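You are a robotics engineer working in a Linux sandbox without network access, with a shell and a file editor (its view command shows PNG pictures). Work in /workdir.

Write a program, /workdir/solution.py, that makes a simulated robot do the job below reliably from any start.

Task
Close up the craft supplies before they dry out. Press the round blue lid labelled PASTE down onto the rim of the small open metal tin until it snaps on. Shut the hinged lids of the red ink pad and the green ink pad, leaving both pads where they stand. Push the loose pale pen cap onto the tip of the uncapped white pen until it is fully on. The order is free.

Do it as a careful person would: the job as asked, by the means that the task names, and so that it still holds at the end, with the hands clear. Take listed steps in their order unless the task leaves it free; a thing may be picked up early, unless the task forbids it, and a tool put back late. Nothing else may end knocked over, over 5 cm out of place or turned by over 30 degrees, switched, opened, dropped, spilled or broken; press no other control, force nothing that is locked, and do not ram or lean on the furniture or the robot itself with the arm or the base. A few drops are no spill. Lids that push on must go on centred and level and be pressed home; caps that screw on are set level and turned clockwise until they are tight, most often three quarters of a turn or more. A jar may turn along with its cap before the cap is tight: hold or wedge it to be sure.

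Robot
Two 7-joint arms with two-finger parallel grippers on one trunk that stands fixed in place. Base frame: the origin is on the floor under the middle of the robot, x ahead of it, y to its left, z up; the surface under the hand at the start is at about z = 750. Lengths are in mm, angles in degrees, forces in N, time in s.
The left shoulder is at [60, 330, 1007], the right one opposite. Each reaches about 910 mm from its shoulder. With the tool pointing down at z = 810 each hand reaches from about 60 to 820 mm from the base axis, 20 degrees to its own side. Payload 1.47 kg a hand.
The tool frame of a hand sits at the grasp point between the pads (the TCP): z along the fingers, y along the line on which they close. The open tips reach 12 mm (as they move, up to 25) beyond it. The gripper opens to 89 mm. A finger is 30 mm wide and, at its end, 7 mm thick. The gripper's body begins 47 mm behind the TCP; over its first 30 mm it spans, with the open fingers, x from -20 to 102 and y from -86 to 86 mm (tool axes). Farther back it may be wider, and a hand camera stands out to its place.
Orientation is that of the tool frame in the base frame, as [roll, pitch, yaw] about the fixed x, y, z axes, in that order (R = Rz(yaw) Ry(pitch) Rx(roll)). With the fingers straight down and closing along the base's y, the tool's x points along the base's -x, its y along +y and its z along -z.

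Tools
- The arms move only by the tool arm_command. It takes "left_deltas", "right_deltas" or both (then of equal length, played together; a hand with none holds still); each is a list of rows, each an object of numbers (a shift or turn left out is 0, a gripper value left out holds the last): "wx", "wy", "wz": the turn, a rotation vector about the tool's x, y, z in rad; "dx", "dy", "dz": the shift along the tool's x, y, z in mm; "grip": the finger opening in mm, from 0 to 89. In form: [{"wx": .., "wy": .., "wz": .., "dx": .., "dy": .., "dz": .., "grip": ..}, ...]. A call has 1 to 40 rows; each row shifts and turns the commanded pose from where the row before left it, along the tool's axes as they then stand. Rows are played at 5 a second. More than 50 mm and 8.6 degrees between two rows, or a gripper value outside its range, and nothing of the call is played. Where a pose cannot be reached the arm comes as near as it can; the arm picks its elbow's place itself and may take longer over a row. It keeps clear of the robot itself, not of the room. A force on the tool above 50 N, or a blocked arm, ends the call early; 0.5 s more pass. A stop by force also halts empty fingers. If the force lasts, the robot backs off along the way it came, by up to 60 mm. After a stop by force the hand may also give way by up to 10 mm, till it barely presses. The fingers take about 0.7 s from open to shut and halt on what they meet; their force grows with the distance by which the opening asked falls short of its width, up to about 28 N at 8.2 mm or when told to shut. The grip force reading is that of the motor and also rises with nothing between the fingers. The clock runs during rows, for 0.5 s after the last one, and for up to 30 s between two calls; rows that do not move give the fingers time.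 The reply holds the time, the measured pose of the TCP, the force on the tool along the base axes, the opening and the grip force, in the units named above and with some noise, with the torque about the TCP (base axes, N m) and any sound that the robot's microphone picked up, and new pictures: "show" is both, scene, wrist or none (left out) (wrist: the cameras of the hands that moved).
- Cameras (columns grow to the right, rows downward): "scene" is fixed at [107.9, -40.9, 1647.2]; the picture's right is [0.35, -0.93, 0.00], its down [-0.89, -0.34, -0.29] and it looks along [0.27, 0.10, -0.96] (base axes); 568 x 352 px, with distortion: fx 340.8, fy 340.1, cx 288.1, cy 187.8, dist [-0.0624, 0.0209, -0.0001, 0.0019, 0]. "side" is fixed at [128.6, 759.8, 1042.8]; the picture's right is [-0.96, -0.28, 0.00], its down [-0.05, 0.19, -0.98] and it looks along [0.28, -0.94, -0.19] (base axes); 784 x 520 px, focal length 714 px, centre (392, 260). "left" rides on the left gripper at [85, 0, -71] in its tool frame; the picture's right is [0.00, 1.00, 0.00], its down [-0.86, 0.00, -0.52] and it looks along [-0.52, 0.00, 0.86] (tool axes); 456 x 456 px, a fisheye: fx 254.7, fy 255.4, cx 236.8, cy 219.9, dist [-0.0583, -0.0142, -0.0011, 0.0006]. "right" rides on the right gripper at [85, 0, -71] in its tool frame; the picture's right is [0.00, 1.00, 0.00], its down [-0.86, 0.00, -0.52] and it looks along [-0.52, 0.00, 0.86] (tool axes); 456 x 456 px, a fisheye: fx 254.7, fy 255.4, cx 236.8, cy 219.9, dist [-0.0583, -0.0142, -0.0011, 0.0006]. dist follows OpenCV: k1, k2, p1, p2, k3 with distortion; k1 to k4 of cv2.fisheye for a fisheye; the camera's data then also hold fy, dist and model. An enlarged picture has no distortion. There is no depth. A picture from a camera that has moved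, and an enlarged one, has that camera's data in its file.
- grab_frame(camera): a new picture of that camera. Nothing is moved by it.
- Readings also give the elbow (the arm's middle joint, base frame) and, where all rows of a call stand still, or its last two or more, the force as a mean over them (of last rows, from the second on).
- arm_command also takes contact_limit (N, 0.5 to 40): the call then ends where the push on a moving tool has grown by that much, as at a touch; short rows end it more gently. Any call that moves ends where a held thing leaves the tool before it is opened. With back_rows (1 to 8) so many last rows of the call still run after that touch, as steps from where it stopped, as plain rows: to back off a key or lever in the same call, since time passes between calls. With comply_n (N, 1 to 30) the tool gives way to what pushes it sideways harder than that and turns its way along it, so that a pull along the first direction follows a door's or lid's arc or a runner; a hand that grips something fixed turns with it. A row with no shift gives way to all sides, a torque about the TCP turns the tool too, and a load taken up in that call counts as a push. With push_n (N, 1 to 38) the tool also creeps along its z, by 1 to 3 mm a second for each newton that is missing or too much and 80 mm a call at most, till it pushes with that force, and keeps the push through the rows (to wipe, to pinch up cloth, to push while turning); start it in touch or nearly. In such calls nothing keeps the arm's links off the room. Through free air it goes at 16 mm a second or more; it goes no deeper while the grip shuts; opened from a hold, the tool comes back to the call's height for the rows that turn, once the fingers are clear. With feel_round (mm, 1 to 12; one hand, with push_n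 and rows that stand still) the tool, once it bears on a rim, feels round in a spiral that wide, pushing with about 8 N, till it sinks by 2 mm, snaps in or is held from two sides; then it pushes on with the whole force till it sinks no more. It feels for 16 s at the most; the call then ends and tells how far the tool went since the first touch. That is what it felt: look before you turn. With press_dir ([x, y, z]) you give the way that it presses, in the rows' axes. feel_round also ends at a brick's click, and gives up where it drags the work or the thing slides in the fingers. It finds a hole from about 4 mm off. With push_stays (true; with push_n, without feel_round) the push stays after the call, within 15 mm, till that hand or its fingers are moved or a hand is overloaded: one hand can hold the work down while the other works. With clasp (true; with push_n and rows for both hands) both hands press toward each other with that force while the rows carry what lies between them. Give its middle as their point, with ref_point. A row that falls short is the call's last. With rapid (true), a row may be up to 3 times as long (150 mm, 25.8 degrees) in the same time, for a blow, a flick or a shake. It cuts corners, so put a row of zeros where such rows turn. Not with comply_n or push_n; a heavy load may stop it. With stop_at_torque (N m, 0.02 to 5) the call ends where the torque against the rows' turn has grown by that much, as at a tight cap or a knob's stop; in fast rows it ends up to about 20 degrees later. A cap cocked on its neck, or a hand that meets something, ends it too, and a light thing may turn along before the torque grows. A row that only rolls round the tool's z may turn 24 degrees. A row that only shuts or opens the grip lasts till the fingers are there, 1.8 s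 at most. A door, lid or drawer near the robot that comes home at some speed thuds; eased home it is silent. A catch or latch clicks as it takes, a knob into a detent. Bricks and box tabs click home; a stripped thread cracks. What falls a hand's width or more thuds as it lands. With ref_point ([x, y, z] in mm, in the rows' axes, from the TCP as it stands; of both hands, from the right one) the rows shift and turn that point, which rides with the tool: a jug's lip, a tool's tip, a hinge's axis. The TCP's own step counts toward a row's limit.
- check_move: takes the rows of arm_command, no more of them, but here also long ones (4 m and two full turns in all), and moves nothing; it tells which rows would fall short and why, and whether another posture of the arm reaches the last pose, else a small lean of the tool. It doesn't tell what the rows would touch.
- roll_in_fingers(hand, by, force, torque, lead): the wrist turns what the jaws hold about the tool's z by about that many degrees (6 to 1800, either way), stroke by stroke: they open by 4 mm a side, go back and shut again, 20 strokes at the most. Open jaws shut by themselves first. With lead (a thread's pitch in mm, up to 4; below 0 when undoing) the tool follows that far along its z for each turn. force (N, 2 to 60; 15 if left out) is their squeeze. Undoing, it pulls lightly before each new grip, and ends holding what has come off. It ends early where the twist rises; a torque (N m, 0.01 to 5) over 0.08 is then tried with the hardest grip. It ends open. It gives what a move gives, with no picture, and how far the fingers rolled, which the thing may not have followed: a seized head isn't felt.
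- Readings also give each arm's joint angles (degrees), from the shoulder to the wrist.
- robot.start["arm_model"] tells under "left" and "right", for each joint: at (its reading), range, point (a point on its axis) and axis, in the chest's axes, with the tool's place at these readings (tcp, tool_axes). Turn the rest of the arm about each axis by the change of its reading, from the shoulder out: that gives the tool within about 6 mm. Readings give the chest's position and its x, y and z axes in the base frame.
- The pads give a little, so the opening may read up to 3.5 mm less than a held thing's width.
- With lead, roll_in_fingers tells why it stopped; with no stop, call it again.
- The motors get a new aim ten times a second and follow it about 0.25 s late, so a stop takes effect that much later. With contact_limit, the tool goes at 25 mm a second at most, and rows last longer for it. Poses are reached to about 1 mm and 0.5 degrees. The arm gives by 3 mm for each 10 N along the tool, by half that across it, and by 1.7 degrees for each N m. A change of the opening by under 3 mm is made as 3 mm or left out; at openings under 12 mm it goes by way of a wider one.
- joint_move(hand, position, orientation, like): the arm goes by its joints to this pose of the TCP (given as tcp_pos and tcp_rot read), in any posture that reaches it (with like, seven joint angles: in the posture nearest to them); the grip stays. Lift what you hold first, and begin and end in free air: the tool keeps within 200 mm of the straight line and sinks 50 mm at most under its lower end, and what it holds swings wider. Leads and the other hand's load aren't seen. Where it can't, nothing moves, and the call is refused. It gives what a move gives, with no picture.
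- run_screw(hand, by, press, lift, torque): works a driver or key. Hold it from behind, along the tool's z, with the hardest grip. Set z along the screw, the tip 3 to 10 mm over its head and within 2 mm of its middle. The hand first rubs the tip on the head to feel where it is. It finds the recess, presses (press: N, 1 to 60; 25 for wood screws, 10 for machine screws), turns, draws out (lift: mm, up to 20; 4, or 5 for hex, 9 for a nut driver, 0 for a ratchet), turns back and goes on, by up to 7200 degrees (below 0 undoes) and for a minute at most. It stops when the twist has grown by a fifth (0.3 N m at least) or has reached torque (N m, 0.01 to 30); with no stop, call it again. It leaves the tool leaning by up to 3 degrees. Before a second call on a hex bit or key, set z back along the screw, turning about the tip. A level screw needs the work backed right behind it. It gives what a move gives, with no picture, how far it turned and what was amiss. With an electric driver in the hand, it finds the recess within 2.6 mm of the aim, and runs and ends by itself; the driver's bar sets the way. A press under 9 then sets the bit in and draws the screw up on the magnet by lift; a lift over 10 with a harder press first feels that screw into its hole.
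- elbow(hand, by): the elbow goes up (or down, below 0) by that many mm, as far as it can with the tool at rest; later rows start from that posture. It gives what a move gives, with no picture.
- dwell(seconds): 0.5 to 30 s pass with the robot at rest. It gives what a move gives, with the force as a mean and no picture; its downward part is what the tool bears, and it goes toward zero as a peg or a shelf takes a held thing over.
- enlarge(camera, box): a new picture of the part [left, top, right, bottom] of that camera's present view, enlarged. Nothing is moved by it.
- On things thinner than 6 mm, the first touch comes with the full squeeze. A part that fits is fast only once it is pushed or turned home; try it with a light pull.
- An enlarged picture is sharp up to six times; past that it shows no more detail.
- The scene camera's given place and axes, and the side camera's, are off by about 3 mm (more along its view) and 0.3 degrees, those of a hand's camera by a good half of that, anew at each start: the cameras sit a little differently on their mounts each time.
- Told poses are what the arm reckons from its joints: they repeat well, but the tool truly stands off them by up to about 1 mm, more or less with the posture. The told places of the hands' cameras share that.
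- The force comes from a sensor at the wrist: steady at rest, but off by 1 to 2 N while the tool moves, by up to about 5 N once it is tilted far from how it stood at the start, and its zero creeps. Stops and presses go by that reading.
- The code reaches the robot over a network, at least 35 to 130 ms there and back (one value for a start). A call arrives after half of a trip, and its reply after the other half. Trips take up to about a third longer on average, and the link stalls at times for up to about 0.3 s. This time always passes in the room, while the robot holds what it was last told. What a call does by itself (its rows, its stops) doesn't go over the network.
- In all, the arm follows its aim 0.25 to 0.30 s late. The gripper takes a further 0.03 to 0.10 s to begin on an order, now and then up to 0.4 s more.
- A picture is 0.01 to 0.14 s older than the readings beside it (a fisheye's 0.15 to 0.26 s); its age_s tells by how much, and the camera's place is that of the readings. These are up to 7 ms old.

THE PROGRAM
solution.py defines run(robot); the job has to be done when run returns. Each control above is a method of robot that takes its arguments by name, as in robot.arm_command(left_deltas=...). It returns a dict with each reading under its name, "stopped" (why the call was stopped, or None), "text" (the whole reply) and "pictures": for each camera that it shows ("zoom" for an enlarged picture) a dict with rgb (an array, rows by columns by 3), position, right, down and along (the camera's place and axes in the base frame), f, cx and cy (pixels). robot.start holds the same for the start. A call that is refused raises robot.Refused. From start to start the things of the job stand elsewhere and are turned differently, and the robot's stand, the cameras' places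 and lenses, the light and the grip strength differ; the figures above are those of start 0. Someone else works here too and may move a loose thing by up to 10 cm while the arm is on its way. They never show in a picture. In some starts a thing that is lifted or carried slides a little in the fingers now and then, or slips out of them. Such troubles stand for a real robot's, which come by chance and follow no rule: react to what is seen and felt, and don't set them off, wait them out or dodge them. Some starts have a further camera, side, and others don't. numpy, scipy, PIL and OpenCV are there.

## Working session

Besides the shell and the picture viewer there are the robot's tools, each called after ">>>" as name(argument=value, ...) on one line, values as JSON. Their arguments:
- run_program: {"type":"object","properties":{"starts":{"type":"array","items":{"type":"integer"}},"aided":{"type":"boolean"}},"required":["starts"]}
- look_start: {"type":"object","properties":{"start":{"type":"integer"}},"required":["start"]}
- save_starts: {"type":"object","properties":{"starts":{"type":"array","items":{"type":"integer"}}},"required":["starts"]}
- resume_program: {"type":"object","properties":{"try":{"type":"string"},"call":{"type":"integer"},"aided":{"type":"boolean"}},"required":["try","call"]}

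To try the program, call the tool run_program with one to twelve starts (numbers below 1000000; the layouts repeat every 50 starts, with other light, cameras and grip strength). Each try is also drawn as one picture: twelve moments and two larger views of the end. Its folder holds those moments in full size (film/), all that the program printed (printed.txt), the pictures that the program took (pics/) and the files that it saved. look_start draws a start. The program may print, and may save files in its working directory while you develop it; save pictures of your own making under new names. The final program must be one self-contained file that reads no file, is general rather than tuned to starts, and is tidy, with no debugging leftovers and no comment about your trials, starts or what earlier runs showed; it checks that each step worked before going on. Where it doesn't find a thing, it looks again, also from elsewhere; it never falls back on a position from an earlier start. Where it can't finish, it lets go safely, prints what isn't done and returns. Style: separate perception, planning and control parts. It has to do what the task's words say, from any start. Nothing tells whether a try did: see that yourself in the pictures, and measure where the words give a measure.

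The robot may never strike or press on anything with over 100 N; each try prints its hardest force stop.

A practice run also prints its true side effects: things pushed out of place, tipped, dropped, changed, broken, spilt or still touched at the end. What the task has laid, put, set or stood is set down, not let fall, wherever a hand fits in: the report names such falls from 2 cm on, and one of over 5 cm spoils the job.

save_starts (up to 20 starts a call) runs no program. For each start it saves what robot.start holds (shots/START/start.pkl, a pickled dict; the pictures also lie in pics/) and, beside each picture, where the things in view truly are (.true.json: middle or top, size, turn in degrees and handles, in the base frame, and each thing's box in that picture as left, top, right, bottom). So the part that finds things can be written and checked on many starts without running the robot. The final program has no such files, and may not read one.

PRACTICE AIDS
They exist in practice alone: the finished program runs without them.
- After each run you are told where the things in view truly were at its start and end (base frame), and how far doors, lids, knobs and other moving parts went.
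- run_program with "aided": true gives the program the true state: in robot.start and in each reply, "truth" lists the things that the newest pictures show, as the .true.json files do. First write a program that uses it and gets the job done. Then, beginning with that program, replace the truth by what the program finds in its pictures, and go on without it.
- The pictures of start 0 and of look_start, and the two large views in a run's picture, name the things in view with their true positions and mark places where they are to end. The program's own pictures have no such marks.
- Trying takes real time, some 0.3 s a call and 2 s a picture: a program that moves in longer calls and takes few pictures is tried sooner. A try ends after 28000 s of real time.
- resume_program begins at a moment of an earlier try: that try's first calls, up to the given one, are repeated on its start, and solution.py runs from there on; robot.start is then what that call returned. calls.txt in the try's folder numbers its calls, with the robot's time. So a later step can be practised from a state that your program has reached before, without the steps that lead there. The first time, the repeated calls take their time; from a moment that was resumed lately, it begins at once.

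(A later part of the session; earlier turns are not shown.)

>>> run_program(starts=[2,4,6,8,9,11,12,14], aided=true)

```text
start 2: the program ran to its end; ended at 292 s after 188 calls; force stops 0; side effects: none; picture: runs/025_start2/film.png
truly, at the start (base frame, mm): paste tin middle [624.0, -34.0, 761.0], turned -171.0 degrees; lid of the red ink pad middle [479.0, 200.0, 789.0], turned to 95.0 degrees (shut 0.0, open 125.0); lid of the green ink pad middle [478.0, -240.0, 789.0], turned to 95.0 degrees (shut 0.0, open 125.0); white pen middle [446.0, 7.0, 754.0], turned -102.0 degrees; red ink pad middle [440.0, 200.0, 756.0], turned -90.0 degrees; green ink pad middle [440.0, -240.0, 756.0], turned -90.0 degrees; white pen cap middle [371.0, -145.0, 755.0], turned -180.0 degrees; paste tin lid middle [470.0, -70.0, 754.0], turned -90.0 degrees; leaf sticker middle [630.0, 201.0, 771.0], its own corners [[623.0, 214.0, 771.0], [623.0, 197.0, 770.0], [637.0, 187.0, 771.0], [636.0, 204.0, 771.0]], 100% lying open; pink flower sticker middle [649.0, 175.0, 771.0], its own corners [[641.0, 188.0, 771.0], [637.0, 168.0, 770.0], [657.0, 163.0, 771.0], [660.0, 183.0, 771.0]], 100% lying open; orange flower sticker middle [627.0, 244.0, 771.0], its own corners [[614.0, 252.0, 771.0], [612.0, 239.0, 771.0], [638.0, 235.0, 771.0], [636.0, 254.0, 771.0]], 100% lying open; scrap of backing paper middle [585.0, -285.0, 751.0], its own corners [[565.0, -269.0, 752.0], [573.0, -308.0, 752.0], [605.0, -301.0, 751.0], [596.0, -262.0, 751.0]], 100% lying open; amber flower sticker middle [658.0, 217.0, 771.0], its own corners [[648.0, 229.0, 771.0], [646.0, 208.0, 771.0], [672.0, 211.0, 772.0], [669.0, 226.0, 772.0]], 100% lying open; buy gifts sticker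 middle [617.0, -213.0, 753.0], its own corners [[616.0, -200.0, 753.0], [605.0, -229.0, 753.0], [618.0, -225.0, 753.0], [630.0, -196.0, 753.0]], 100% lying open; leaf sticker middle [688.0, 190.0, 772.0], its own corners [[682.0, 199.0, 772.0], [681.0, 176.0, 771.0], [693.0, 182.0, 772.0], [694.0, 203.0, 772.0]], 100% lying open; olive sprig sticker middle [663.0, 259.0, 772.0], its own corners [[655.0, 273.0, 772.0], [653.0, 244.0, 772.0], [670.0, 248.0, 772.0], [674.0, 273.0, 772.0]], 100% lying open
truly, at the end (base frame, mm): paste tin middle [624.0, -34.0, 761.0], turned -171.0 degrees; lid of the red ink pad middle [439.0, 200.0, 765.0], turned to -0.0 degrees (shut 0.0, open 125.0); lid of the green ink pad middle [438.0, -240.0, 765.0], turned to -0.0 degrees (shut 0.0, open 125.0); white pen middle [436.0, 1.0, 755.0], turned 79.0 degrees; green ink pad middle [438.0, -240.0, 756.0], turned -90.0 degrees; red ink pad middle [439.0, 200.0, 756.0], turned -90.0 degrees; scrap of backing paper middle [585.0, -285.0, 751.0], its own corners [[565.0, -269.0, 752.0], [573.0, -308.0, 752.0], [605.0, -301.0, 751.0], [596.0, -262.0, 751.0]], 100% lying open; scrap of backing paper middle [610.0, -330.0, 751.0], its own corners [[594.0, -305.0, 752.0], [581.0, -323.0, 752.0], [626.0, -355.0, 753.0], [639.0, -337.0, 753.0]], 100% lying open; cover of the dark sticker book middle [659.0, 397.0, 760.0], turned to -0.0 degrees (shut 0.0, open 183.0); dark sticker book middle [659.0, 396.0, 755.0], turned -57.0 degrees; orange flower sticker middle [627.0, 244.0, 771.0], its own corners [[614.0, 252.0, 771.0], [612.0, 239.0, 771.0], [638.0, 235.0, 771.0], [636.0, 254.0, 771.0]], 100% lying open; buy gifts sticker middle [617.0, -213.0, 753.0], its own corners [[616.0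, -200.0, 753.0], [605.0, -229.0, 753.0], [618.0, -225.0, 753.0], [630.0, -196.0, 753.0]], 100% lying open; olive sprig sticker middle [663.0, 259.0, 772.0], its own corners [[655.0, 273.0, 772.0], [653.0, 244.0, 772.0], [670.0, 248.0, 772.0], [674.0, 273.0, 772.0]], 100% lying open; leaf sticker middle [630.0, 201.0, 771.0], its own corners [[623.0, 214.0, 771.0], [623.0, 197.0, 770.0], [637.0, 187.0, 771.0], [636.0, 204.0, 771.0]], 100% lying open; red gift tag middle [620.0, 600.0, 751.0], turned -82.0 degrees; amber flower sticker middle [690.0, 286.0, 773.0], its own corners [[680.0, 296.0, 773.0], [680.0, 276.0, 772.0], [700.0, 276.0, 773.0], [705.0, 290.0, 773.0]], 100% lying open
truly, parts that move: lid of the red ink pad turns from 0 (shut) to 125 (open) degrees: 95 at the start, -0 to 95 on the way, -0 at the end; lid of the green ink pad turns from 0 (shut) to 125 (open) degrees: 95 at the start, -0 to 95 on the way, -0 at the end; cover of the dark sticker book turns from 0 (shut) to 183 (open) degrees: -0 at the start, -0 to -0 on the way, -0 at the end
Everything is closed.
END real 394s calls 188

start 4: the program ran to its end; ended at 285 s after 181 calls; force stops 0; side effects: none; picture: runs/025_start4/film.png
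truly, at the start (base frame, mm): paste tin middle [439.0, 79.0, 761.0], turned 78.0 degrees; lid of the red ink pad middle [479.0, 200.0, 789.0], turned to 95.0 degrees (shut 0.0, open 125.0); lid of the green ink pad middle [478.0, -240.0, 789.0], turned to 95.0 degrees (shut 0.0, open 125.0); white pen middle [446.0, 7.0, 754.0], turned -102.0 degrees; red ink pad middle [440.0, 200.0, 756.0], turned -90.0 degrees; green ink pad middle [440.0, -240.0, 756.0], turned -90.0 degrees; buy gifts sticker middle [617.0, -213.0, 753.0], its own corners [[616.0, -200.0, 753.0], [605.0, -229.0, 753.0], [618.0, -225.0, 753.0], [630.0, -196.0, 753.0]], 100% lying open; scrap of backing paper middle [585.0, -285.0, 751.0], its own corners [[565.0, -269.0, 752.0], [573.0, -308.0, 752.0], [605.0, -301.0, 751.0], [596.0, -262.0, 751.0]], 100% lying open; paste tin lid middle [470.0, -70.0, 754.0], turned -90.0 degrees; white pen cap middle [371.0, -145.0, 755.0], turned -180.0 degrees; bake cookies sticker middle [654.0, -189.0, 753.0], its own corners [[654.0, -174.0, 753.0], [640.0, -209.0, 753.0], [654.0, -203.0, 753.0], [668.0, -168.0, 753.0]], 100% lying open; scrap of backing paper middle [610.0, -330.0, 751.0], its own corners [[594.0, -305.0, 752.0], [581.0, -323.0, 752.0], [626.0, -355.0, 753.0], [639.0, -337.0, 753.0]], 100% lying open; robin sticker middle [665.0, -241.0, 753.0], its own corners [[653.0, -231.0, 753.0], [654.0, -258.0, 753.0], [674.0, -255.0, 753.0], [675.0, -227.0, 753.0]], 100% lying open; sticker palette board middle [674.0, -221.0, 751.0], turned -117.0 degrees; leaf sticker middle [630.0, 201.0, 771.0], its own corners [[623.0, 214.0, 771.0], [623.0, 197.0, 770.0], [637.0, 187.0, 771.0], [636.0, 204.0, 771.0]], 100% lying open; holly sticker middle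 [686.0, -200.0, 753.0], its own corners [[677.0, -193.0, 753.0], [681.0, -217.0, 753.0], [690.0, -215.0, 753.0], [696.0, -187.0, 753.0]], 100% lying open
truly, at the end (base frame, mm): paste tin middle [439.0, 79.0, 761.0], turned 79.0 degrees; lid of the red ink pad middle [439.0, 201.0, 765.0], turned to -0.0 degrees (shut 0.0, open 125.0); lid of the green ink pad middle [438.0, -240.0, 765.0], turned to -0.0 degrees (shut 0.0, open 125.0); white pen middle [438.0, 0.0, 755.0], turned 79.0 degrees; green ink pad middle [438.0, -240.0, 756.0], turned -91.0 degrees; red ink pad middle [439.0, 201.0, 756.0], turned -90.0 degrees; scrap of backing paper middle [585.0, -285.0, 751.0], its own corners [[565.0, -269.0, 752.0], [573.0, -308.0, 752.0], [605.0, -301.0, 751.0], [596.0, -262.0, 751.0]], 100% lying open; scrap of backing paper middle [610.0, -330.0, 751.0], its own corners [[594.0, -305.0, 752.0], [581.0, -323.0, 752.0], [626.0, -355.0, 753.0], [639.0, -337.0, 753.0]], 100% lying open; cover of the dark sticker book middle [659.0, 397.0, 760.0], turned to -0.0 degrees (shut 0.0, open 183.0); dark sticker book middle [659.0, 396.0, 755.0], turned -57.0 degrees; orange flower sticker middle [627.0, 244.0, 771.0], its own corners [[614.0, 252.0, 771.0], [612.0, 239.0, 771.0], [638.0, 235.0, 771.0], [636.0, 254.0, 771.0]], 100% lying open; buy gifts sticker middle [617.0, -213.0, 753.0], its own corners [[616.0, -200.0, 753.0], [605.0, -229.0, 753.0], [618.0, -225.0, 753.0], [630.0, -196.0, 753.0]], 100% lying open; olive sprig sticker middle [663.0, 259.0, 772.0], its own corners [[655.0, 273.0, 772.0], [653.0, 244.0, 772.0], [670.0, 248.0, 772.0], [674.0, 273.0, 772.0]], 100% lying open; leaf sticker middle [630.0, 201.0, 771.0], its own corners [[623.0, 214.0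, 771.0], [623.0, 197.0, 770.0], [637.0, 187.0, 771.0], [636.0, 204.0, 771.0]], 100% lying open; red gift tag middle [620.0, 600.0, 751.0], turned -82.0 degrees; paste tin lid middle [439.0, 79.0, 771.0], turned -99.0 degrees
truly, parts that move: lid of the red ink pad turns from 0 (shut) to 125 (open) degrees: 95 at the start, -0 to 95 on the way, -0 at the end; lid of the green ink pad turns from 0 (shut) to 125 (open) degrees: 95 at the start, 0 to 95 on the way, -0 at the end; cover of the dark sticker book turns from 0 (shut) to 183 (open) degrees: -0 at the start, -0 to -0 on the way, -0 at the end
Everything is closed.
END real 386s calls 181

start 6: the program ran to its end; ended at 300 s after 205 calls; force stops 0; side effects: none; picture: runs/025_start6/film.png
truly, at the start (base frame, mm): paste tin middle [679.0, -83.0, 761.0], turned 141.0 degrees; lid of the red ink pad middle [479.0, 150.0, 789.0], turned to 95.0 degrees (shut 0.0, open 125.0); lid of the green ink pad middle [478.0, -290.0, 789.0], turned to 95.0 degrees (shut 0.0, open 125.0); white pen middle [446.0, -43.0, 754.0], turned -102.0 degrees; green ink pad middle [440.0, -290.0, 756.0], turned -90.0 degrees; scrap of backing paper middle [585.0, -335.0, 751.0], its own corners [[565.0, -319.0, 752.0], [573.0, -358.0, 752.0], [605.0, -351.0, 751.0], [596.0, -312.0, 751.0]], 100% lying open; buy gifts sticker middle [617.0, -263.0, 753.0], its own corners [[616.0, -250.0, 753.0], [605.0, -279.0, 753.0], [618.0, -275.0, 753.0], [630.0, -246.0, 753.0]], 100% lying open; white pen cap middle [371.0, -195.0, 755.0], turned -180.0 degrees; paste tin lid middle [470.0, -120.0, 754.0], turned -90.0 degrees; scrap of backing paper middle [610.0, -380.0, 751.0], its own corners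 [[594.0, -355.0, 752.0], [581.0, -373.0, 752.0], [626.0, -405.0, 753.0], [638.0, -387.0, 753.0]], 100% lying open; bake cookies sticker middle [654.0, -239.0, 753.0], its own corners [[654.0, -224.0, 753.0], [640.0, -259.0, 753.0], [654.0, -253.0, 753.0], [668.0, -218.0, 753.0]], 100% lying open; robin sticker middle [665.0, -291.0, 753.0], its own corners [[653.0, -281.0, 753.0], [654.0, -308.0, 753.0], [674.0, -305.0, 753.0], [675.0, -277.0, 753.0]], 100% lying open; sticker palette board middle [674.0, -271.0, 751.0], turned -117.0 degrees; holly sticker middle [686.0, -250.0, 753.0], its own corners [[677.0, -243.0, 753.0], [681.0, -267.0, 753.0], [690.0, -265.0, 753.0], [696.0, -237.0, 753.0]], 100% lying open; red ink pad middle [440.0, 150.0, 756.0], turned -90.0 degrees; fir tree sticker middle [703.0, -311.0, 753.0], its own corners [[690.0, -297.0, 753.0], [689.0, -316.0, 753.0], [716.0, -323.0, 753.0], [716.0, -306.0, 753.0]], 100% lying open
truly, at the end (base frame, mm): paste tin middle [680.0, -83.0, 761.0], turned 141.0 degrees; lid of the red ink pad middle [438.0, 150.0, 765.0], turned to -0.0 degrees (shut 0.0, open 125.0); lid of the green ink pad middle [438.0, -290.0, 765.0], turned to -0.0 degrees (shut 0.0, open 125.0); white pen middle [442.0, -35.0, 755.0], turned -102.0 degrees; green ink pad middle [438.0, -290.0, 756.0], turned -90.0 degrees; scrap of backing paper middle [585.0, -335.0, 751.0], its own corners [[565.0, -319.0, 752.0], [573.0, -358.0, 752.0], [605.0, -351.0, 751.0], [596.0, -312.0, 751.0]], 100% lying open; scrap of backing paper middle [610.0, -380.0, 751.0], its own corners [[594.0, -355.0, 752.0], [581.0, -373.0, 752.0], [626.0, -405.0, 753.0], [638.0, -387.0, 753.0]], 100% lying open; red ink pad middle [438.0, 150.0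, 756.0], turned -90.0 degrees; buy gifts sticker middle [617.0, -263.0, 753.0], its own corners [[616.0, -250.0, 753.0], [605.0, -279.0, 753.0], [618.0, -275.0, 753.0], [630.0, -246.0, 753.0]], 100% lying open; cover of the dark sticker book middle [659.0, 347.0, 760.0], turned to -0.0 degrees (shut 0.0, open 183.0); dark sticker book middle [659.0, 346.0, 755.0], turned -57.0 degrees; red gift tag middle [620.0, 550.0, 751.0], turned -82.0 degrees; robin sticker middle [665.0, -291.0, 753.0], its own corners [[653.0, -281.0, 753.0], [654.0, -308.0, 753.0], [674.0, -305.0, 753.0], [675.0, -277.0, 753.0]], 100% lying open; orange flower sticker middle [627.0, 194.0, 771.0], its own corners [[614.0, 202.0, 771.0], [612.0, 189.0, 771.0], [638.0, 185.0, 771.0], [636.0, 204.0, 771.0]], 100% lying open; bake cookies sticker middle [654.0, -239.0, 753.0], its own corners [[654.0, -224.0, 753.0], [640.0, -259.0, 753.0], [654.0, -253.0, 753.0], [668.0, -218.0, 753.0]], 100% lying open; sticker palette board middle [674.0, -271.0, 751.0], turned -117.0 degrees
truly, parts that move: lid of the red ink pad turns from 0 (shut) to 125 (open) degrees: 95 at the start, 0 to 95 on the way, -0 at the end; lid of the green ink pad turns from 0 (shut) to 125 (open) degrees: 95 at the start, -0 to 95 on the way, -0 at the end; cover of the dark sticker book turns from 0 (shut) to 183 (open) degrees: -0 at the start, -0 to -0 on the way, -0 at the end; sprung leg of the tweezers turns from 0 (shut) to 4 (open) degrees: -0 at the start, -0 to -0 on the way, -0 at the end
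While capping the pen: the cap isn't in the fingers.
Everything is closed.
END real 388s calls 205

start 8: the program ran to its end; ended at 274 s after 181 calls; force stops 0; side effects: none; picture: runs/025_start8/film.png
truly, at the start (base frame, mm): paste tin middle [602.0, 64.0, 761.0], turned -138.0 degrees; lid of the red ink pad middle [479.0, 200.0, 789.0], turned to 95.0 degrees (shut 0.0, open 125.0); lid of the green ink pad middle [478.0, -240.0, 789.0], turned to 95.0 degrees (shut 0.0, open 125.0); white pen middle [446.0, 7.0, 754.0], turned -102.0 degrees; green ink pad middle [440.0, -240.0, 756.0], turned -90.0 degrees; red ink pad middle [440.0, 200.0, 756.0], turned -90.0 degrees; scrap of backing paper middle [585.0, -285.0, 751.0], its own corners [[565.0, -269.0, 752.0], [573.0, -308.0, 752.0], [605.0, -301.0, 751.0], [596.0, -262.0, 751.0]], 100% lying open; buy gifts sticker middle [617.0, -213.0, 753.0], its own corners [[616.0, -200.0, 753.0], [605.0, -229.0, 753.0], [618.0, -225.0, 753.0], [630.0, -196.0, 753.0]], 100% lying open; scrap of backing paper middle [610.0, -330.0, 751.0], its own corners [[594.0, -305.0, 752.0], [581.0, -323.0, 752.0], [626.0, -355.0, 753.0], [639.0, -337.0, 753.0]], 100% lying open; robin sticker middle [665.0, -241.0, 753.0], its own corners [[653.0, -231.0, 753.0], [654.0, -258.0, 753.0], [674.0, -255.0, 753.0], [675.0, -227.0, 753.0]], 100% lying open; bake cookies sticker middle [654.0, -189.0, 753.0], its own corners [[654.0, -174.0, 753.0], [640.0, -209.0, 753.0], [654.0, -203.0, 753.0], [668.0, -168.0, 753.0]], 100% lying open; white pen cap middle [371.0, -145.0, 755.0], turned -180.0 degrees; sticker palette board middle [674.0, -221.0, 751.0], turned -117.0 degrees; paste tin lid middle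 [470.0, -70.0, 754.0], turned -90.0 degrees; holly sticker middle [686.0, -200.0, 753.0], its own corners [[677.0, -193.0, 753.0], [681.0, -217.0, 753.0], [690.0, -215.0, 753.0], [696.0, -187.0, 753.0]], 100% lying open; leaf sticker middle [630.0, 201.0, 771.0], its own corners [[623.0, 214.0, 771.0], [623.0, 197.0, 770.0], [637.0, 187.0, 771.0], [636.0, 204.0, 771.0]], 100% lying open
truly, at the end (base frame, mm): paste tin middle [601.0, 64.0, 761.0], turned -138.0 degrees; lid of the red ink pad middle [437.0, 200.0, 765.0], turned to -0.0 degrees (shut 0.0, open 125.0); lid of the green ink pad middle [438.0, -241.0, 765.0], turned to -0.0 degrees (shut 0.0, open 125.0); white pen middle [437.0, 0.0, 755.0], turned 79.0 degrees; green ink pad middle [438.0, -241.0, 756.0], turned -90.0 degrees; red ink pad middle [437.0, 200.0, 756.0], turned -90.0 degrees; scrap of backing paper middle [585.0, -285.0, 751.0], its own corners [[565.0, -269.0, 752.0], [573.0, -308.0, 752.0], [605.0, -301.0, 751.0], [596.0, -262.0, 751.0]], 100% lying open; scrap of backing paper middle [610.0, -330.0, 751.0], its own corners [[594.0, -305.0, 752.0], [581.0, -323.0, 752.0], [626.0, -355.0, 753.0], [639.0, -337.0, 753.0]], 100% lying open; cover of the dark sticker book middle [659.0, 397.0, 760.0], turned to -0.0 degrees (shut 0.0, open 183.0); dark sticker book middle [659.0, 396.0, 755.0], turned -57.0 degrees; orange flower sticker middle [627.0, 244.0, 771.0], its own corners [[614.0, 252.0, 771.0], [612.0, 239.0, 771.0], [638.0, 235.0, 771.0], [636.0, 254.0, 771.0]], 100% lying open; buy gifts sticker middle [617.0, -213.0, 753.0], its own corners [[616.0, -200.0, 753.0], [605.0, -229.0, 753.0], [618.0, -225.0, 753.0], [630.0, -196.0, 753.0]], 100% lying open; olive sprig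 sticker middle [663.0, 259.0, 772.0], its own corners [[655.0, 273.0, 772.0], [653.0, 244.0, 772.0], [670.0, 248.0, 772.0], [674.0, 273.0, 772.0]], 100% lying open; leaf sticker middle [630.0, 201.0, 771.0], its own corners [[623.0, 214.0, 771.0], [623.0, 197.0, 770.0], [637.0, 187.0, 771.0], [636.0, 204.0, 771.0]], 100% lying open; red gift tag middle [620.0, 600.0, 751.0], turned -82.0 degrees; amber flower sticker middle [690.0, 286.0, 773.0], its own corners [[680.0, 296.0, 773.0], [680.0, 276.0, 772.0], [700.0, 276.0, 773.0], [705.0, 290.0, 773.0]], 100% lying open
truly, parts that move: lid of the red ink pad turns from 0 (shut) to 125 (open) degrees: 95 at the start, 0 to 95 on the way, -0 at the end; lid of the green ink pad turns from 0 (shut) to 125 (open) degrees: 95 at the start, -0 to 95 on the way, -0 at the end; cover of the dark sticker book turns from 0 (shut) to 183 (open) degrees: -0 at the start, -0 to -0 on the way, -0 at the end
Everything is closed.
END real 370s calls 181

start 9: the program ran to its end; ended at 277 s after 184 calls; force stops 0; side effects: none; picture: runs/025_start9/film.png
truly, at the start (base frame, mm): paste tin middle [545.0, 152.0, 761.0], turned 1.0 degrees; lid of the red ink pad middle [529.0, 250.0, 789.0], turned to 95.0 degrees (shut 0.0, open 125.0); lid of the green ink pad middle [528.0, -190.0, 789.0], turned to 95.0 degrees (shut 0.0, open 125.0); white pen middle [496.0, 57.0, 754.0], turned -102.0 degrees; green ink pad middle [490.0, -190.0, 756.0], turned -90.0 degrees; scrap of backing paper middle [635.0, -235.0, 751.0], its own corners [[615.0, -219.0, 752.0], [623.0, -258.0, 752.0], [655.0, -251.0, 751.0], [646.0, -212.0, 751.0]], 100% lying open; buy gifts sticker middle [667.0, -163.0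, 753.0], its own corners [[666.0, -150.0, 753.0], [655.0, -180.0, 753.0], [668.0, -175.0, 753.0], [680.0, -146.0, 753.0]], 100% lying open; red ink pad middle [490.0, 250.0, 756.0], turned -90.0 degrees; bake cookies sticker middle [704.0, -139.0, 753.0], its own corners [[704.0, -124.0, 753.0], [690.0, -159.0, 753.0], [704.0, -153.0, 753.0], [718.0, -118.0, 753.0]], 100% lying open; scrap of backing paper middle [660.0, -280.0, 751.0], its own corners [[644.0, -255.0, 752.0], [631.0, -273.0, 752.0], [676.0, -305.0, 753.0], [689.0, -287.0, 753.0]], 100% lying open; robin sticker middle [715.0, -191.0, 753.0], its own corners [[703.0, -181.0, 753.0], [704.0, -208.0, 753.0], [724.0, -205.0, 753.0], [725.0, -178.0, 753.0]], 100% lying open; sticker palette board middle [724.0, -171.0, 751.0], turned -117.0 degrees; holly sticker middle [736.0, -150.0, 753.0], its own corners [[727.0, -143.0, 753.0], [731.0, -167.0, 753.0], [740.0, -165.0, 753.0], [746.0, -137.0, 753.0]], 100% lying open; paste tin lid middle [520.0, -20.0, 754.0], turned -90.0 degrees; white pen cap middle [421.0, -95.0, 755.0], turned -180.0 degrees; fir tree sticker middle [753.0, -211.0, 753.0], its own corners [[740.0, -197.0, 753.0], [739.0, -216.0, 753.0], [766.0, -223.0, 753.0], [766.0, -206.0, 753.0]], 100% lying open
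truly, at the end (base frame, mm): paste tin middle [545.0, 152.0, 761.0], turned 1.0 degrees; lid of the red ink pad middle [488.0, 250.0, 765.0], turned to -0.0 degrees (shut 0.0, open 125.0); lid of the green ink pad middle [488.0, -190.0, 765.0], turned to -0.0 degrees (shut 0.0, open 125.0); white pen middle [488.0, 52.0, 755.0], turned 78.0 degrees; red ink pad middle [488.0, 250.0, 756.0], turned -90.0 degrees; green ink pad middle [488.0, -190.0, 756.0], turned -90.0 degrees; paste tin lid middle [545.0, 152.0, 771.0], turned -80.0 degrees; orange flower sticker middle [677.0, 294.0, 771.0], its own corners [[664.0, 302.0, 771.0], [662.0, 289.0, 771.0], [688.0, 285.0, 771.0], [686.0, 304.0, 771.0]], 100% lying open; scrap of backing paper middle [635.0, -235.0, 751.0], its own corners [[615.0, -219.0, 752.0], [623.0, -258.0, 752.0], [655.0, -251.0, 751.0], [646.0, -212.0, 751.0]], 100% lying open; scrap of backing paper middle [660.0, -280.0, 751.0], its own corners [[644.0, -255.0, 752.0], [631.0, -273.0, 752.0], [676.0, -305.0, 753.0], [689.0, -287.0, 753.0]], 100% lying open; leaf sticker middle [680.0, 251.0, 771.0], its own corners [[673.0, 264.0, 771.0], [673.0, 247.0, 770.0], [687.0, 237.0, 771.0], [686.0, 254.0, 771.0]], 100% lying open; cover of the dark sticker book middle [709.0, 447.0, 760.0], turned to -0.0 degrees (shut 0.0, open 183.0); dark sticker book middle [709.0, 446.0, 755.0], turned -57.0 degrees; olive sprig sticker middle [713.0, 309.0, 772.0], its own corners [[705.0, 323.0, 772.0], [703.0, 294.0, 772.0], [720.0, 298.0, 772.0], [724.0, 323.0, 772.0]], 100% lying open; amber flower sticker middle [708.0, 267.0, 771.0], its own corners [[698.0, 279.0, 771.0], [696.0, 258.0, 771.0], [722.0, 261.0, 772.0], [719.0, 276.0, 772.0]], 100% lying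 open; pink flower sticker middle [699.0, 225.0, 771.0], its own corners [[691.0, 238.0, 771.0], [687.0, 218.0, 770.0], [707.0, 213.0, 771.0], [710.0, 233.0, 771.0]], 100% lying open
truly, parts that move: lid of the red ink pad turns from 0 (shut) to 125 (open) degrees: 95 at the start, -0 to 95 on the way, -0 at the end; lid of the green ink pad turns from 0 (shut) to 125 (open) degrees: 95 at the start, -0 to 95 on the way, -0 at the end; cover of the dark sticker book turns from 0 (shut) to 183 (open) degrees: -0 at the start, -0 to -0 on the way, -0 at the end
Everything is closed.
END real 371s calls 184

start 11: the program ran to its end; ended at 326 s after 211 calls; force stops 0; side effects: none; picture: runs/025_start11/film.png
truly, at the start (base frame, mm): paste tin middle [627.0, 13.0, 761.0], turned 147.0 degrees; lid of the red ink pad middle [529.0, 200.0, 789.0], turned to 95.0 degrees (shut 0.0, open 125.0); lid of the green ink pad middle [528.0, -240.0, 789.0], turned to 95.0 degrees (shut 0.0, open 125.0); white pen middle [496.0, 7.0, 754.0], turned -102.0 degrees; red ink pad middle [490.0, 200.0, 756.0], turned -90.0 degrees; white pen cap middle [421.0, -145.0, 755.0], turned -180.0 degrees; green ink pad middle [490.0, -240.0, 756.0], turned -90.0 degrees; leaf sticker middle [680.0, 201.0, 771.0], its own corners [[673.0, 214.0, 771.0], [673.0, 197.0, 770.0], [687.0, 187.0, 771.0], [686.0, 204.0, 771.0]], 100% lying open; orange flower sticker middle [677.0, 244.0, 771.0], its own corners [[664.0, 252.0, 771.0], [662.0, 239.0, 771.0], [688.0, 235.0, 771.0], [686.0, 254.0, 771.0]], 100% lying open; paste tin lid middle [520.0, -70.0, 754.0], turned -90.0 degrees; pink flower sticker middle [699.0, 175.0, 771.0], its own corners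 [[691.0, 188.0, 771.0], [687.0, 168.0, 770.0], [707.0, 163.0, 771.0], [710.0, 183.0, 771.0]], 100% lying open; amber flower sticker middle [708.0, 217.0, 771.0], its own corners [[698.0, 229.0, 771.0], [696.0, 208.0, 771.0], [722.0, 211.0, 772.0], [719.0, 226.0, 772.0]], 100% lying open; olive sprig sticker middle [713.0, 259.0, 772.0], its own corners [[705.0, 273.0, 772.0], [703.0, 244.0, 772.0], [720.0, 248.0, 772.0], [724.0, 273.0, 772.0]], 100% lying open; leaf sticker middle [738.0, 190.0, 772.0], its own corners [[732.0, 199.0, 772.0], [731.0, 176.0, 771.0], [743.0, 182.0, 772.0], [744.0, 203.0, 772.0]], 100% lying open; flower sticker book middle [734.0, 234.0, 761.0], turned -59.0 degrees; green elastic of the sticker book middle [741.0, 152.0, 755.0], its own corners [[715.0, 142.0, 751.0], [719.0, 130.0, 751.0], [734.0, 138.0, 752.0], [778.0, 183.0, 759.0]], 61% lying open
truly, at the end (base frame, mm): paste tin middle [627.0, 13.0, 761.0], turned 147.0 degrees; lid of the red ink pad middle [488.0, 200.0, 765.0], turned to -0.0 degrees (shut 0.0, open 125.0); lid of the green ink pad middle [488.0, -240.0, 765.0], turned to -0.0 degrees (shut 0.0, open 125.0); white pen middle [488.0, 6.0, 755.0], turned 62.0 degrees; green ink pad middle [488.0, -240.0, 756.0], turned -90.0 degrees; red ink pad middle [488.0, 200.0, 756.0], turned -89.0 degrees; scrap of backing paper middle [635.0, -285.0, 751.0], its own corners [[615.0, -269.0, 752.0], [623.0, -308.0, 752.0], [655.0, -301.0, 751.0], [646.0, -262.0, 751.0]], 100% lying open; scrap of backing paper middle [660.0, -330.0, 751.0], its own corners [[644.0, -305.0, 752.0], [631.0, -323.0, 752.0], [676.0, -355.0, 753.0], [689.0, -337.0, 753.0]], 100% lying open; orange flower sticker middle [677.0, 244.0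, 771.0], its own corners [[664.0, 252.0, 771.0], [662.0, 239.0, 771.0], [688.0, 235.0, 771.0], [686.0, 254.0, 771.0]], 100% lying open; cover of the dark sticker book middle [709.0, 397.0, 760.0], turned to -0.0 degrees (shut 0.0, open 183.0); dark sticker book middle [709.0, 396.0, 755.0], turned -57.0 degrees; buy gifts sticker middle [667.0, -213.0, 753.0], its own corners [[666.0, -200.0, 753.0], [655.0, -230.0, 753.0], [668.0, -225.0, 753.0], [680.0, -196.0, 753.0]], 100% lying open; leaf sticker middle [680.0, 201.0, 771.0], its own corners [[673.0, 214.0, 771.0], [673.0, 197.0, 770.0], [687.0, 187.0, 771.0], [686.0, 204.0, 771.0]], 100% lying open; olive sprig sticker middle [713.0, 259.0, 772.0], its own corners [[705.0, 273.0, 772.0], [703.0, 244.0, 772.0], [720.0, 248.0, 772.0], [724.0, 273.0, 772.0]], 100% lying open; red gift tag middle [670.0, 600.0, 751.0], turned -82.0 degrees; amber flower sticker middle [708.0, 217.0, 771.0], its own corners [[698.0, 229.0, 771.0], [696.0, 208.0, 771.0], [722.0, 211.0, 772.0], [719.0, 226.0, 772.0]], 100% lying open
truly, parts that move: lid of the red ink pad turns from 0 (shut) to 125 (open) degrees: 95 at the start, 0 to 95 on the way, -0 at the end; lid of the green ink pad turns from 0 (shut) to 125 (open) degrees: 95 at the start, -0 to 95 on the way, -0 at the end; cover of the dark sticker book turns from 0 (shut) to 183 (open) degrees: -0 at the start, -0 to -0 on the way, -0 at the end
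Everything is closed.
END real 419s calls 211

start 12: the program ran to its end; ended at 278 s after 188 calls; force stops 0; side effects: none; picture: runs/025_start12/film.png
truly, at the start (base frame, mm): paste tin middle [630.0, -51.0, 761.0], turned 64.0 degrees; lid of the red ink pad middle [479.0, 200.0, 789.0], turned to 95.0 degrees (shut 0.0, open 125.0); lid of the green ink pad middle [478.0, -240.0, 789.0], turned to 95.0 degrees (shut 0.0, open 125.0); white pen middle [446.0, 7.0, 754.0], turned -102.0 degrees; red ink pad middle [440.0, 200.0, 756.0], turned -90.0 degrees; leaf sticker middle [630.0, 201.0, 771.0], its own corners [[623.0, 214.0, 771.0], [623.0, 197.0, 770.0], [637.0, 187.0, 771.0], [636.0, 204.0, 771.0]], 100% lying open; green ink pad middle [440.0, -240.0, 756.0], turned -90.0 degrees; pink flower sticker middle [649.0, 175.0, 771.0], its own corners [[641.0, 188.0, 771.0], [637.0, 168.0, 770.0], [657.0, 163.0, 771.0], [660.0, 183.0, 771.0]], 100% lying open; orange flower sticker middle [627.0, 244.0, 771.0], its own corners [[614.0, 252.0, 771.0], [612.0, 239.0, 771.0], [638.0, 235.0, 771.0], [636.0, 254.0, 771.0]], 100% lying open; amber flower sticker middle [658.0, 217.0, 771.0], its own corners [[648.0, 229.0, 771.0], [646.0, 208.0, 771.0], [672.0, 211.0, 772.0], [669.0, 226.0, 772.0]], 100% lying open; olive sprig sticker middle [663.0, 259.0, 772.0], its own corners [[655.0, 273.0, 772.0], [653.0, 244.0, 772.0], [670.0, 248.0, 772.0], [674.0, 273.0, 772.0]], 100% lying open; leaf sticker middle [688.0, 190.0, 772.0], its own corners [[682.0, 199.0, 772.0], [681.0, 176.0, 771.0], [693.0, 182.0, 772.0], [694.0, 203.0, 772.0]], 100% lying open; white pen cap middle [371.0, -145.0, 755.0], turned -180.0 degrees; scrap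 of backing paper middle [585.0, -285.0, 751.0], its own corners [[565.0, -269.0, 752.0], [573.0, -308.0, 752.0], [605.0, -301.0, 751.0], [596.0, -262.0, 751.0]], 100% lying open; green elastic of the sticker book middle [691.0, 152.0, 755.0], its own corners [[665.0, 142.0, 751.0], [669.0, 130.0, 751.0], [684.0, 138.0, 752.0], [728.0, 183.0, 759.0]], 61% lying open; flower sticker book middle [684.0, 234.0, 761.0], turned -59.0 degrees
truly, at the end (base frame, mm): paste tin middle [630.0, -52.0, 761.0], turned 64.0 degrees; lid of the red ink pad middle [438.0, 200.0, 765.0], turned to -0.0 degrees (shut 0.0, open 125.0); lid of the green ink pad middle [438.0, -240.0, 765.0], turned to -0.0 degrees (shut 0.0, open 125.0); white pen middle [435.0, 6.0, 755.0], turned -100.0 degrees; green ink pad middle [438.0, -240.0, 756.0], turned -90.0 degrees; red ink pad middle [438.0, 200.0, 756.0], turned -90.0 degrees; scrap of backing paper middle [585.0, -285.0, 751.0], its own corners [[565.0, -269.0, 752.0], [573.0, -308.0, 752.0], [605.0, -301.0, 751.0], [596.0, -262.0, 751.0]], 100% lying open; scrap of backing paper middle [610.0, -330.0, 751.0], its own corners [[594.0, -305.0, 752.0], [581.0, -323.0, 752.0], [626.0, -355.0, 753.0], [639.0, -337.0, 753.0]], 100% lying open; cover of the dark sticker book middle [659.0, 397.0, 760.0], turned to -0.0 degrees (shut 0.0, open 183.0); dark sticker book middle [659.0, 396.0, 755.0], turned -57.0 degrees; orange flower sticker middle [627.0, 244.0, 771.0], its own corners [[614.0, 252.0, 771.0], [612.0, 239.0, 771.0], [638.0, 235.0, 771.0], [636.0, 254.0, 771.0]], 100% lying open; olive sprig sticker middle [663.0, 259.0, 772.0], its own corners [[655.0, 273.0, 772.0], [653.0, 244.0, 772.0], [670.0, 248.0, 772.0], [674.0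, 273.0, 772.0]], 100% lying open; buy gifts sticker middle [617.0, -213.0, 753.0], its own corners [[616.0, -200.0, 753.0], [605.0, -229.0, 753.0], [618.0, -225.0, 753.0], [630.0, -196.0, 753.0]], 100% lying open; leaf sticker middle [630.0, 201.0, 771.0], its own corners [[623.0, 214.0, 771.0], [623.0, 197.0, 770.0], [637.0, 187.0, 771.0], [636.0, 204.0, 771.0]], 100% lying open; red gift tag middle [620.0, 600.0, 751.0], turned -82.0 degrees; amber flower sticker middle [690.0, 286.0, 773.0], its own corners [[680.0, 296.0, 773.0], [680.0, 276.0, 772.0], [700.0, 276.0, 773.0], [705.0, 290.0, 773.0]], 100% lying open
truly, parts that move: lid of the red ink pad turns from 0 (shut) to 125 (open) degrees: 95 at the start, -0 to 95 on the way, -0 at the end; lid of the green ink pad turns from 0 (shut) to 125 (open) degrees: 95 at the start, -0 to 95 on the way, -0 at the end; cover of the dark sticker book turns from 0 (shut) to 183 (open) degrees: -0 at the start, -0 to -0 on the way, -0 at the end
Everything is closed.
END real 368s calls 188

start 14: the program ran to its end; ended at 290 s after 186 calls; force stops 0; side effects: none; picture: runs/025_start14/film.png
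truly, at the start (base frame, mm): paste tin middle [661.0, -23.0, 761.0], turned 98.0 degrees; lid of the red ink pad middle [479.0, 200.0, 789.0], turned to 95.0 degrees (shut 0.0, open 125.0); lid of the green ink pad middle [478.0, -240.0, 789.0], turned to 95.0 degrees (shut 0.0, open 125.0); white pen middle [446.0, 7.0, 754.0], turned -102.0 degrees; green ink pad middle [440.0, -240.0, 756.0], turned -90.0 degrees; red ink pad middle [440.0, 200.0, 756.0], turned -90.0 degrees; scrap of backing paper middle [585.0, -285.0, 751.0], its own corners [[565.0, -269.0, 752.0], [573.0, -308.0, 752.0], [605.0, -301.0, 751.0], [596.0, -262.0, 751.0]], 100% lying open; buy gifts sticker middle [617.0, -213.0, 753.0], its own corners [[616.0, -200.0, 753.0], [605.0, -229.0, 753.0], [618.0, -225.0, 753.0], [630.0, -196.0, 753.0]], 100% lying open; white pen cap middle [371.0, -145.0, 755.0], turned -180.0 degrees; paste tin lid middle [470.0, -70.0, 754.0], turned -90.0 degrees; scrap of backing paper middle [610.0, -330.0, 751.0], its own corners [[594.0, -305.0, 752.0], [581.0, -323.0, 752.0], [626.0, -355.0, 753.0], [639.0, -337.0, 753.0]], 100% lying open; bake cookies sticker middle [654.0, -189.0, 753.0], its own corners [[654.0, -174.0, 753.0], [640.0, -209.0, 753.0], [654.0, -203.0, 753.0], [668.0, -168.0, 753.0]], 100% lying open; robin sticker middle [665.0, -241.0, 753.0], its own corners [[653.0, -231.0, 753.0], [654.0, -258.0, 753.0], [674.0, -255.0, 753.0], [675.0, -227.0, 753.0]], 100% lying open; sticker palette board middle [674.0, -221.0, 751.0], turned -117.0 degrees; holly sticker middle [686.0, -200.0, 753.0], its own corners [[677.0, -193.0, 753.0], [681.0, -217.0, 753.0], [690.0, -215.0, 753.0], [696.0, -187.0, 753.0]], 100% lying open; leaf sticker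 middle [630.0, 201.0, 771.0], its own corners [[623.0, 214.0, 771.0], [623.0, 197.0, 770.0], [637.0, 187.0, 771.0], [636.0, 204.0, 771.0]], 100% lying open
truly, at the end (base frame, mm): paste tin middle [660.0, -23.0, 761.0], turned 98.0 degrees; lid of the red ink pad middle [439.0, 200.0, 765.0], turned to -0.0 degrees (shut 0.0, open 125.0); lid of the green ink pad middle [439.0, -240.0, 765.0], turned to -0.0 degrees (shut 0.0, open 125.0); white pen middle [434.0, 1.0, 755.0], turned 79.0 degrees; green ink pad middle [439.0, -240.0, 756.0], turned -90.0 degrees; red ink pad middle [439.0, 200.0, 756.0], turned -89.0 degrees; scrap of backing paper middle [585.0, -285.0, 751.0], its own corners [[565.0, -269.0, 752.0], [573.0, -308.0, 752.0], [605.0, -301.0, 751.0], [596.0, -262.0, 751.0]], 100% lying open; scrap of backing paper middle [610.0, -330.0, 751.0], its own corners [[594.0, -305.0, 752.0], [581.0, -323.0, 752.0], [626.0, -355.0, 753.0], [639.0, -337.0, 753.0]], 100% lying open; cover of the dark sticker book middle [659.0, 397.0, 760.0], turned to -0.0 degrees (shut 0.0, open 183.0); dark sticker book middle [659.0, 396.0, 755.0], turned -57.0 degrees; orange flower sticker middle [627.0, 244.0, 771.0], its own corners [[614.0, 252.0, 771.0], [612.0, 239.0, 771.0], [638.0, 235.0, 771.0], [636.0, 254.0, 771.0]], 100% lying open; buy gifts sticker middle [617.0, -213.0, 753.0], its own corners [[616.0, -200.0, 753.0], [605.0, -229.0, 753.0], [618.0, -225.0, 753.0], [630.0, -196.0, 753.0]], 100% lying open; olive sprig sticker middle [663.0, 259.0, 772.0], its own corners [[655.0, 273.0, 772.0], [653.0, 244.0, 772.0], [670.0, 248.0, 772.0], [674.0, 273.0, 772.0]], 100% lying open; leaf sticker middle [630.0, 201.0, 771.0], its own corners [[623.0, 214.0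, 771.0], [623.0, 197.0, 770.0], [637.0, 187.0, 771.0], [636.0, 204.0, 771.0]], 100% lying open; red gift tag middle [620.0, 600.0, 751.0], turned -82.0 degrees; amber flower sticker middle [690.0, 286.0, 773.0], its own corners [[680.0, 296.0, 773.0], [680.0, 276.0, 772.0], [700.0, 276.0, 773.0], [705.0, 290.0, 773.0]], 100% lying open
truly, parts that move: lid of the red ink pad turns from 0 (shut) to 125 (open) degrees: 95 at the start, -0 to 95 on the way, -0 at the end; lid of the green ink pad turns from 0 (shut) to 125 (open) degrees: 95 at the start, -0 to 95 on the way, -0 at the end; cover of the dark sticker book turns from 0 (shut) to 183 (open) degrees: -0 at the start, -0 to -0 on the way, -0 at the end
Everything is closed.
END real 386s calls 186
```

```bash
cd /workdir && grep -n "While" runs/025_start6/log.txt; n=$(grep -n "While" runs/025_start6/log.txt | head -1 | cut -d: -f1); sed -n "$((n-24)),$((n+32))p" runs/025_start6/log.txt | cut -c1-210
```

```text
133:While capping the pen: the cap isn't in the fingers.
#109 165s R lift_clear<travel<park<take        [654.4, -91.5, 930.4] y-160.0 F[0.0, 0.1, 0.4] w88.8 
#110 167s R swing<travel<park<take             [380.1, -400.4, 960.1] y160.0 F[0.1, 0.1, 0.1] w88.8 q[-12, -28, 0, 144, 0, 63, 8] 
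#111 171s L swing<travel<look<locate           [455.7, -44.6, 930.3] y-11.8 F[-0.3, 0.0, 0.2] w88.5 q[41, 16, 2, 103, -1, 61, -148] 
#112 172s L travel<look<locate<locate_pen      [456.0, -43.7, 898.6] y-11.7 F[-0.1, 0.0, 0.1] w88.5 
   v113 MEASURE pen [441.0, -40.0, 754.0] -> [445.6, -42.2, 754.5] y-11.2 s0.76 o0 ov0 n[0.0, 0.0]  T[446.0, -43.0, 754.0] y-102.0 t90
#114 174s L lift_clear<travel<park<take        [455.7, -44.1, 930.6] y-12.2 F[-0.1, 0.0, 0.3] w88.5 
#115 178s L swing<travel<park<take             [380.2, 400.1, 960.1] y-160.2 F[-0.3, -0.1, 0.1] w88.5 q[-12, -28, 0, 144, 0, 63, 7] 
#116 180s R swing<travel<look<locate           [430.3, -38.4, 930.1] y168.5 F[0.4, 0.1, -0.1] w88.8 q[33, 3, 5, 120, -1, 58, 50] 
#117 181s R travel<look<locate<locate_pen      [430.7, -38.9, 899.2] y169.0 F[0.3, 0.2, 0.4] w88.8 
   v118 MEASURE pen [446.0, -42.0, 754.0] -> [446.0, -41.7, 754.5] y-11.4 s0.72 o0 ov0 n[0.0, 0.0]  T[446.0, -43.0, 754.0] y-102.0 t90
#119 183s R lift_clear<travel<look<locate      [431.0, -39.0, 930.3] y169.0 F[0.5, -0.1, 0.5] w88.8 
#120 185s R swing<travel<look<locate           [371.7, -194.0, 929.6] y89.8 F[0.4, 0.1, 0.0] w88.8 q[20, -23, 4, 146, 2, 57, 113] 
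#121 187s R travel<look<locate<bring_cap       [372.3, -193.9, 849.2] y89.9 F[0.6, 0.0, 0.3] w88.8 
   v122 MEASURE cap [372.0, -194.0, 755.0] -> [370.2, -195.5, 755.0] y90.0 s0.71 o0 ov0 n[0.0, 0.0]  T[371.0, -195.0, 755.0] y-180.0 t90
#123 188s R travel<grasp<bring_cap<cap_pen     [370.4, -203.7, 813.4] y89.9 F[0.3, 0.1, 0.3] w88.8 
#124 190s R grip<grasp<bring_cap<cap_pen       [370.4, -203.6, 813.4] y90.0 F[0.1, 0.0, 0.2] w22.5 
#125 192s R touch_down<grasp<bring_cap<cap_pen [370.3, -203.5, 781.9] y90.0 F[0.5, 0.1, 0.7] w22.5 
#126 194s R touch_down<grasp<bring_cap<cap_pen [370.9, -203.4, 776.1] y90.0 F[0.3, -0.2, 0.7] w22.5 CONTACT
#127 195s R touch_down<grasp<bring_cap<cap_pen [371.0, -203.4, 776.1] y90.0 F[-0.6, -0.5, 3.1] w22.5 
#128 196s R grasp<bring_cap<cap_pen            [370.5, -203.4, 777.1] y90.0 F[0.3, -0.4, 0.6] w22.5 
#129 197s R grip<close_on<grasp<bring_cap      [370.6, -203.4, 778.0] y90.0 F[-0.4, -0.7, 2.8] w10.0 
#130 198s R rise<carry<bring_cap<cap_pen       [370.1, -203.9, 793.5] y90.0 F[0.1, 0.2, 0.2] w9.5 
#131 200s R turn_to<carry<bring_cap<cap_pen    [370.5, -203.6, 793.4] y168.7 F[0.3, 0.3, 0.2] w9.5 
#132 202s R carry<bring_cap<cap_pen            [480.5, -117.6, 793.6] y168.6 F[-0.3, -0.1, 0.4] w0.0 stopped in row 8 (right hand): the held thing left the tool; the commanded pose is now the measured one
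While capping the pen: the cap isn't in the fingers.
#133 203s R rise<release<let_go                [480.2, -117.7, 819.9] y168.6 F[0.1, 0.2, 0.4] w0.0 
#134 204s R rise<lift_clear<let_go             [480.5, -117.0, 850.1] y168.6 F[0.5, 0.1, 0.2] w0.0 
#135 205s R lift_clear<let_go                  [480.2, -117.0, 930.5] y168.6 F[0.5, 0.0, 0.6] w0.0 
#136 207s R travel<look<locate<locate_pen      [431.0, -38.9, 897.8] y168.6 F[0.6, 0.0, 0.6] w0.0 
#137 208s R grip<look<locate<locate_pen        [431.1, -39.0, 897.9] y168.6 F[0.5, 0.0, 0.8] w88.8 
   v138 MEASURE pen [446.0, -42.0, 754.0] -> [444.6, -41.1, 754.5] y-11.6 s0.71 o0 ov0 n[0.0, 0.0]  T[446.0, -43.0, 754.0] y-102.0 t90
#139 211s R travel<look<locate<bring_cap       [479.9, -117.4, 848.8] y168.6 F[0.3, 0.0, 0.4] w88.8 
   v140 MEASURE cap [480.0, -118.0, 755.0] -> None  T[433.0, -166.0, 754.0] y-101.0 t90
#141 212s R lift_clear<travel<look<guesses     [479.5, -117.1, 930.4] y168.6 F[0.2, 0.3, 0.0] w88.8 
#142 214s R swing<travel<look<guesses          [514.0, -98.3, 1063.9] y-149.8 F[0.3, -0.1, 0.4] w88.8 q[22, 6, 6, 94, -1, 80, -3] 
   LEADS cap [([434.0, -166.0], 0.52)]
#144 216s R swing<travel<look<locate           [433.6, -165.6, 930.5] y170.1 F[0.3, 0.2, 1.0] w88.8 q[19, -9, 4, 134, 1, 56, 33] 
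#145 218s R travel<look<locate<bring_cap       [432.8, -165.2, 848.9] y169.8 F[0.5, -0.1, 0.6] w88.8 
   v146 MEASURE cap [434.0, -166.0, 755.0] -> [434.2, -164.4, 755.0] y170.0 s0.62 o0 ov0 n[0.0, 0.0]  T[433.0, -166.0, 754.0] y-101.0 t90
#147 219s R travel<grasp<bring_cap<cap_pen     [442.4, -166.0, 813.4] y169.8 F[-0.1, -0.3, 0.6] w88.8 
#148 220s R grip<grasp<bring_cap<cap_pen       [442.4, -166.0, 813.4] y169.8 F[0.0, -0.4, 0.6] w21.5 
#149 222s R touch_down<grasp<bring_cap<cap_pen [442.5, -165.8, 782.8] y169.8 F[0.1, 0.3, 0.7] w21.2 
#150 224s R touch_down<grasp<bring_cap<cap_pen [442.2, -165.8, 776.4] y169.8 F[0.2, -0.4, 0.6] w21.2 CONTACT
#151 225s R touch_down<grasp<bring_cap<cap_pen [442.3, -165.7, 776.4] y169.8 F[-0.1, -0.2, 2.7] w21.2 
#152 226s R grasp<bring_cap<cap_pen            [442.3, -165.9, 777.0] y169.8 F[0.5, -0.2, 0.4] w21.5 
#153 227s R grip<close_on<grasp<bring_cap      [442.2, -166.0, 776.9] y169.8 F[0.4, -0.1, 0.3] w9.5 
#154 228s R rise<carry<bring_cap<cap_pen       [442.2, -166.0, 793.1] y169.8 F[0.1, -0.4, 0.3] w9.5 
#155 231s R carry<bring_cap<cap_pen            [548.2, -62.3, 792.4] y168.3 F[0.1, 0.2, 0.1] w9.5 
#156 233s R pivot<bring_cap<cap_pen            [541.8, -60.7, 799.2] y168.4 F[-0.2, -0.2, 0.4] w9.5 
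#157 234s R touch_down<bring_cap<cap_pen       [541.8, -61.6, 789.3] y168.4 F[0.1, 0.0, 0.0] w9.5 
#158 236s R touch_down<bring_cap<cap_pen       [542.1, -60.8, 782.3] y168.4 F[-0.1, 0.2, 0.2] w9.5 CONTACT
#159 237s R touch_down<bring_cap<cap_pen       [542.2, -60.8, 782.2] y168.4 F[-0.4, -0.2, 2.7] w9.5 
#160 238s R bring_cap<cap_pen                  [542.0, -60.8, 782.8] y168.4 F[-0.1, -0.1, -0.1] w9.5 
#161 243s L swing<travel<back_pen<cap_pen      [340.0, -18.8, 929.9] y-11.5 F[-0.1, 0.0, -0.1] w88.5 q[44, -2, 8, 125, 0, 56, -140] oF[0.1, 0.0, 0.3] 
#162 244s L travel<back_pen<cap_pen            [339.4, -19.6, 900.6] y-11.5 F[-0.1, -0.2, 0.2] w88.5 oF[0.0, -0.2, 0.2] 
   v163 MEASURE pen [445.0, -41.0, 754.0] -> [446.2, -42.5, 754.5] y-11.4 s0.90 o0 ov0 n[0.0, 0.0]  T[446.0, -43.0, 754.0] y-102.0 t90
#164 247s L grip<back_pen<cap_pen              [339.5, -19.5, 900.6] y-11.5 F[0.0, -0.1, 0.1] w0.0 oF[0.1, -0.1, 0.2] 
```

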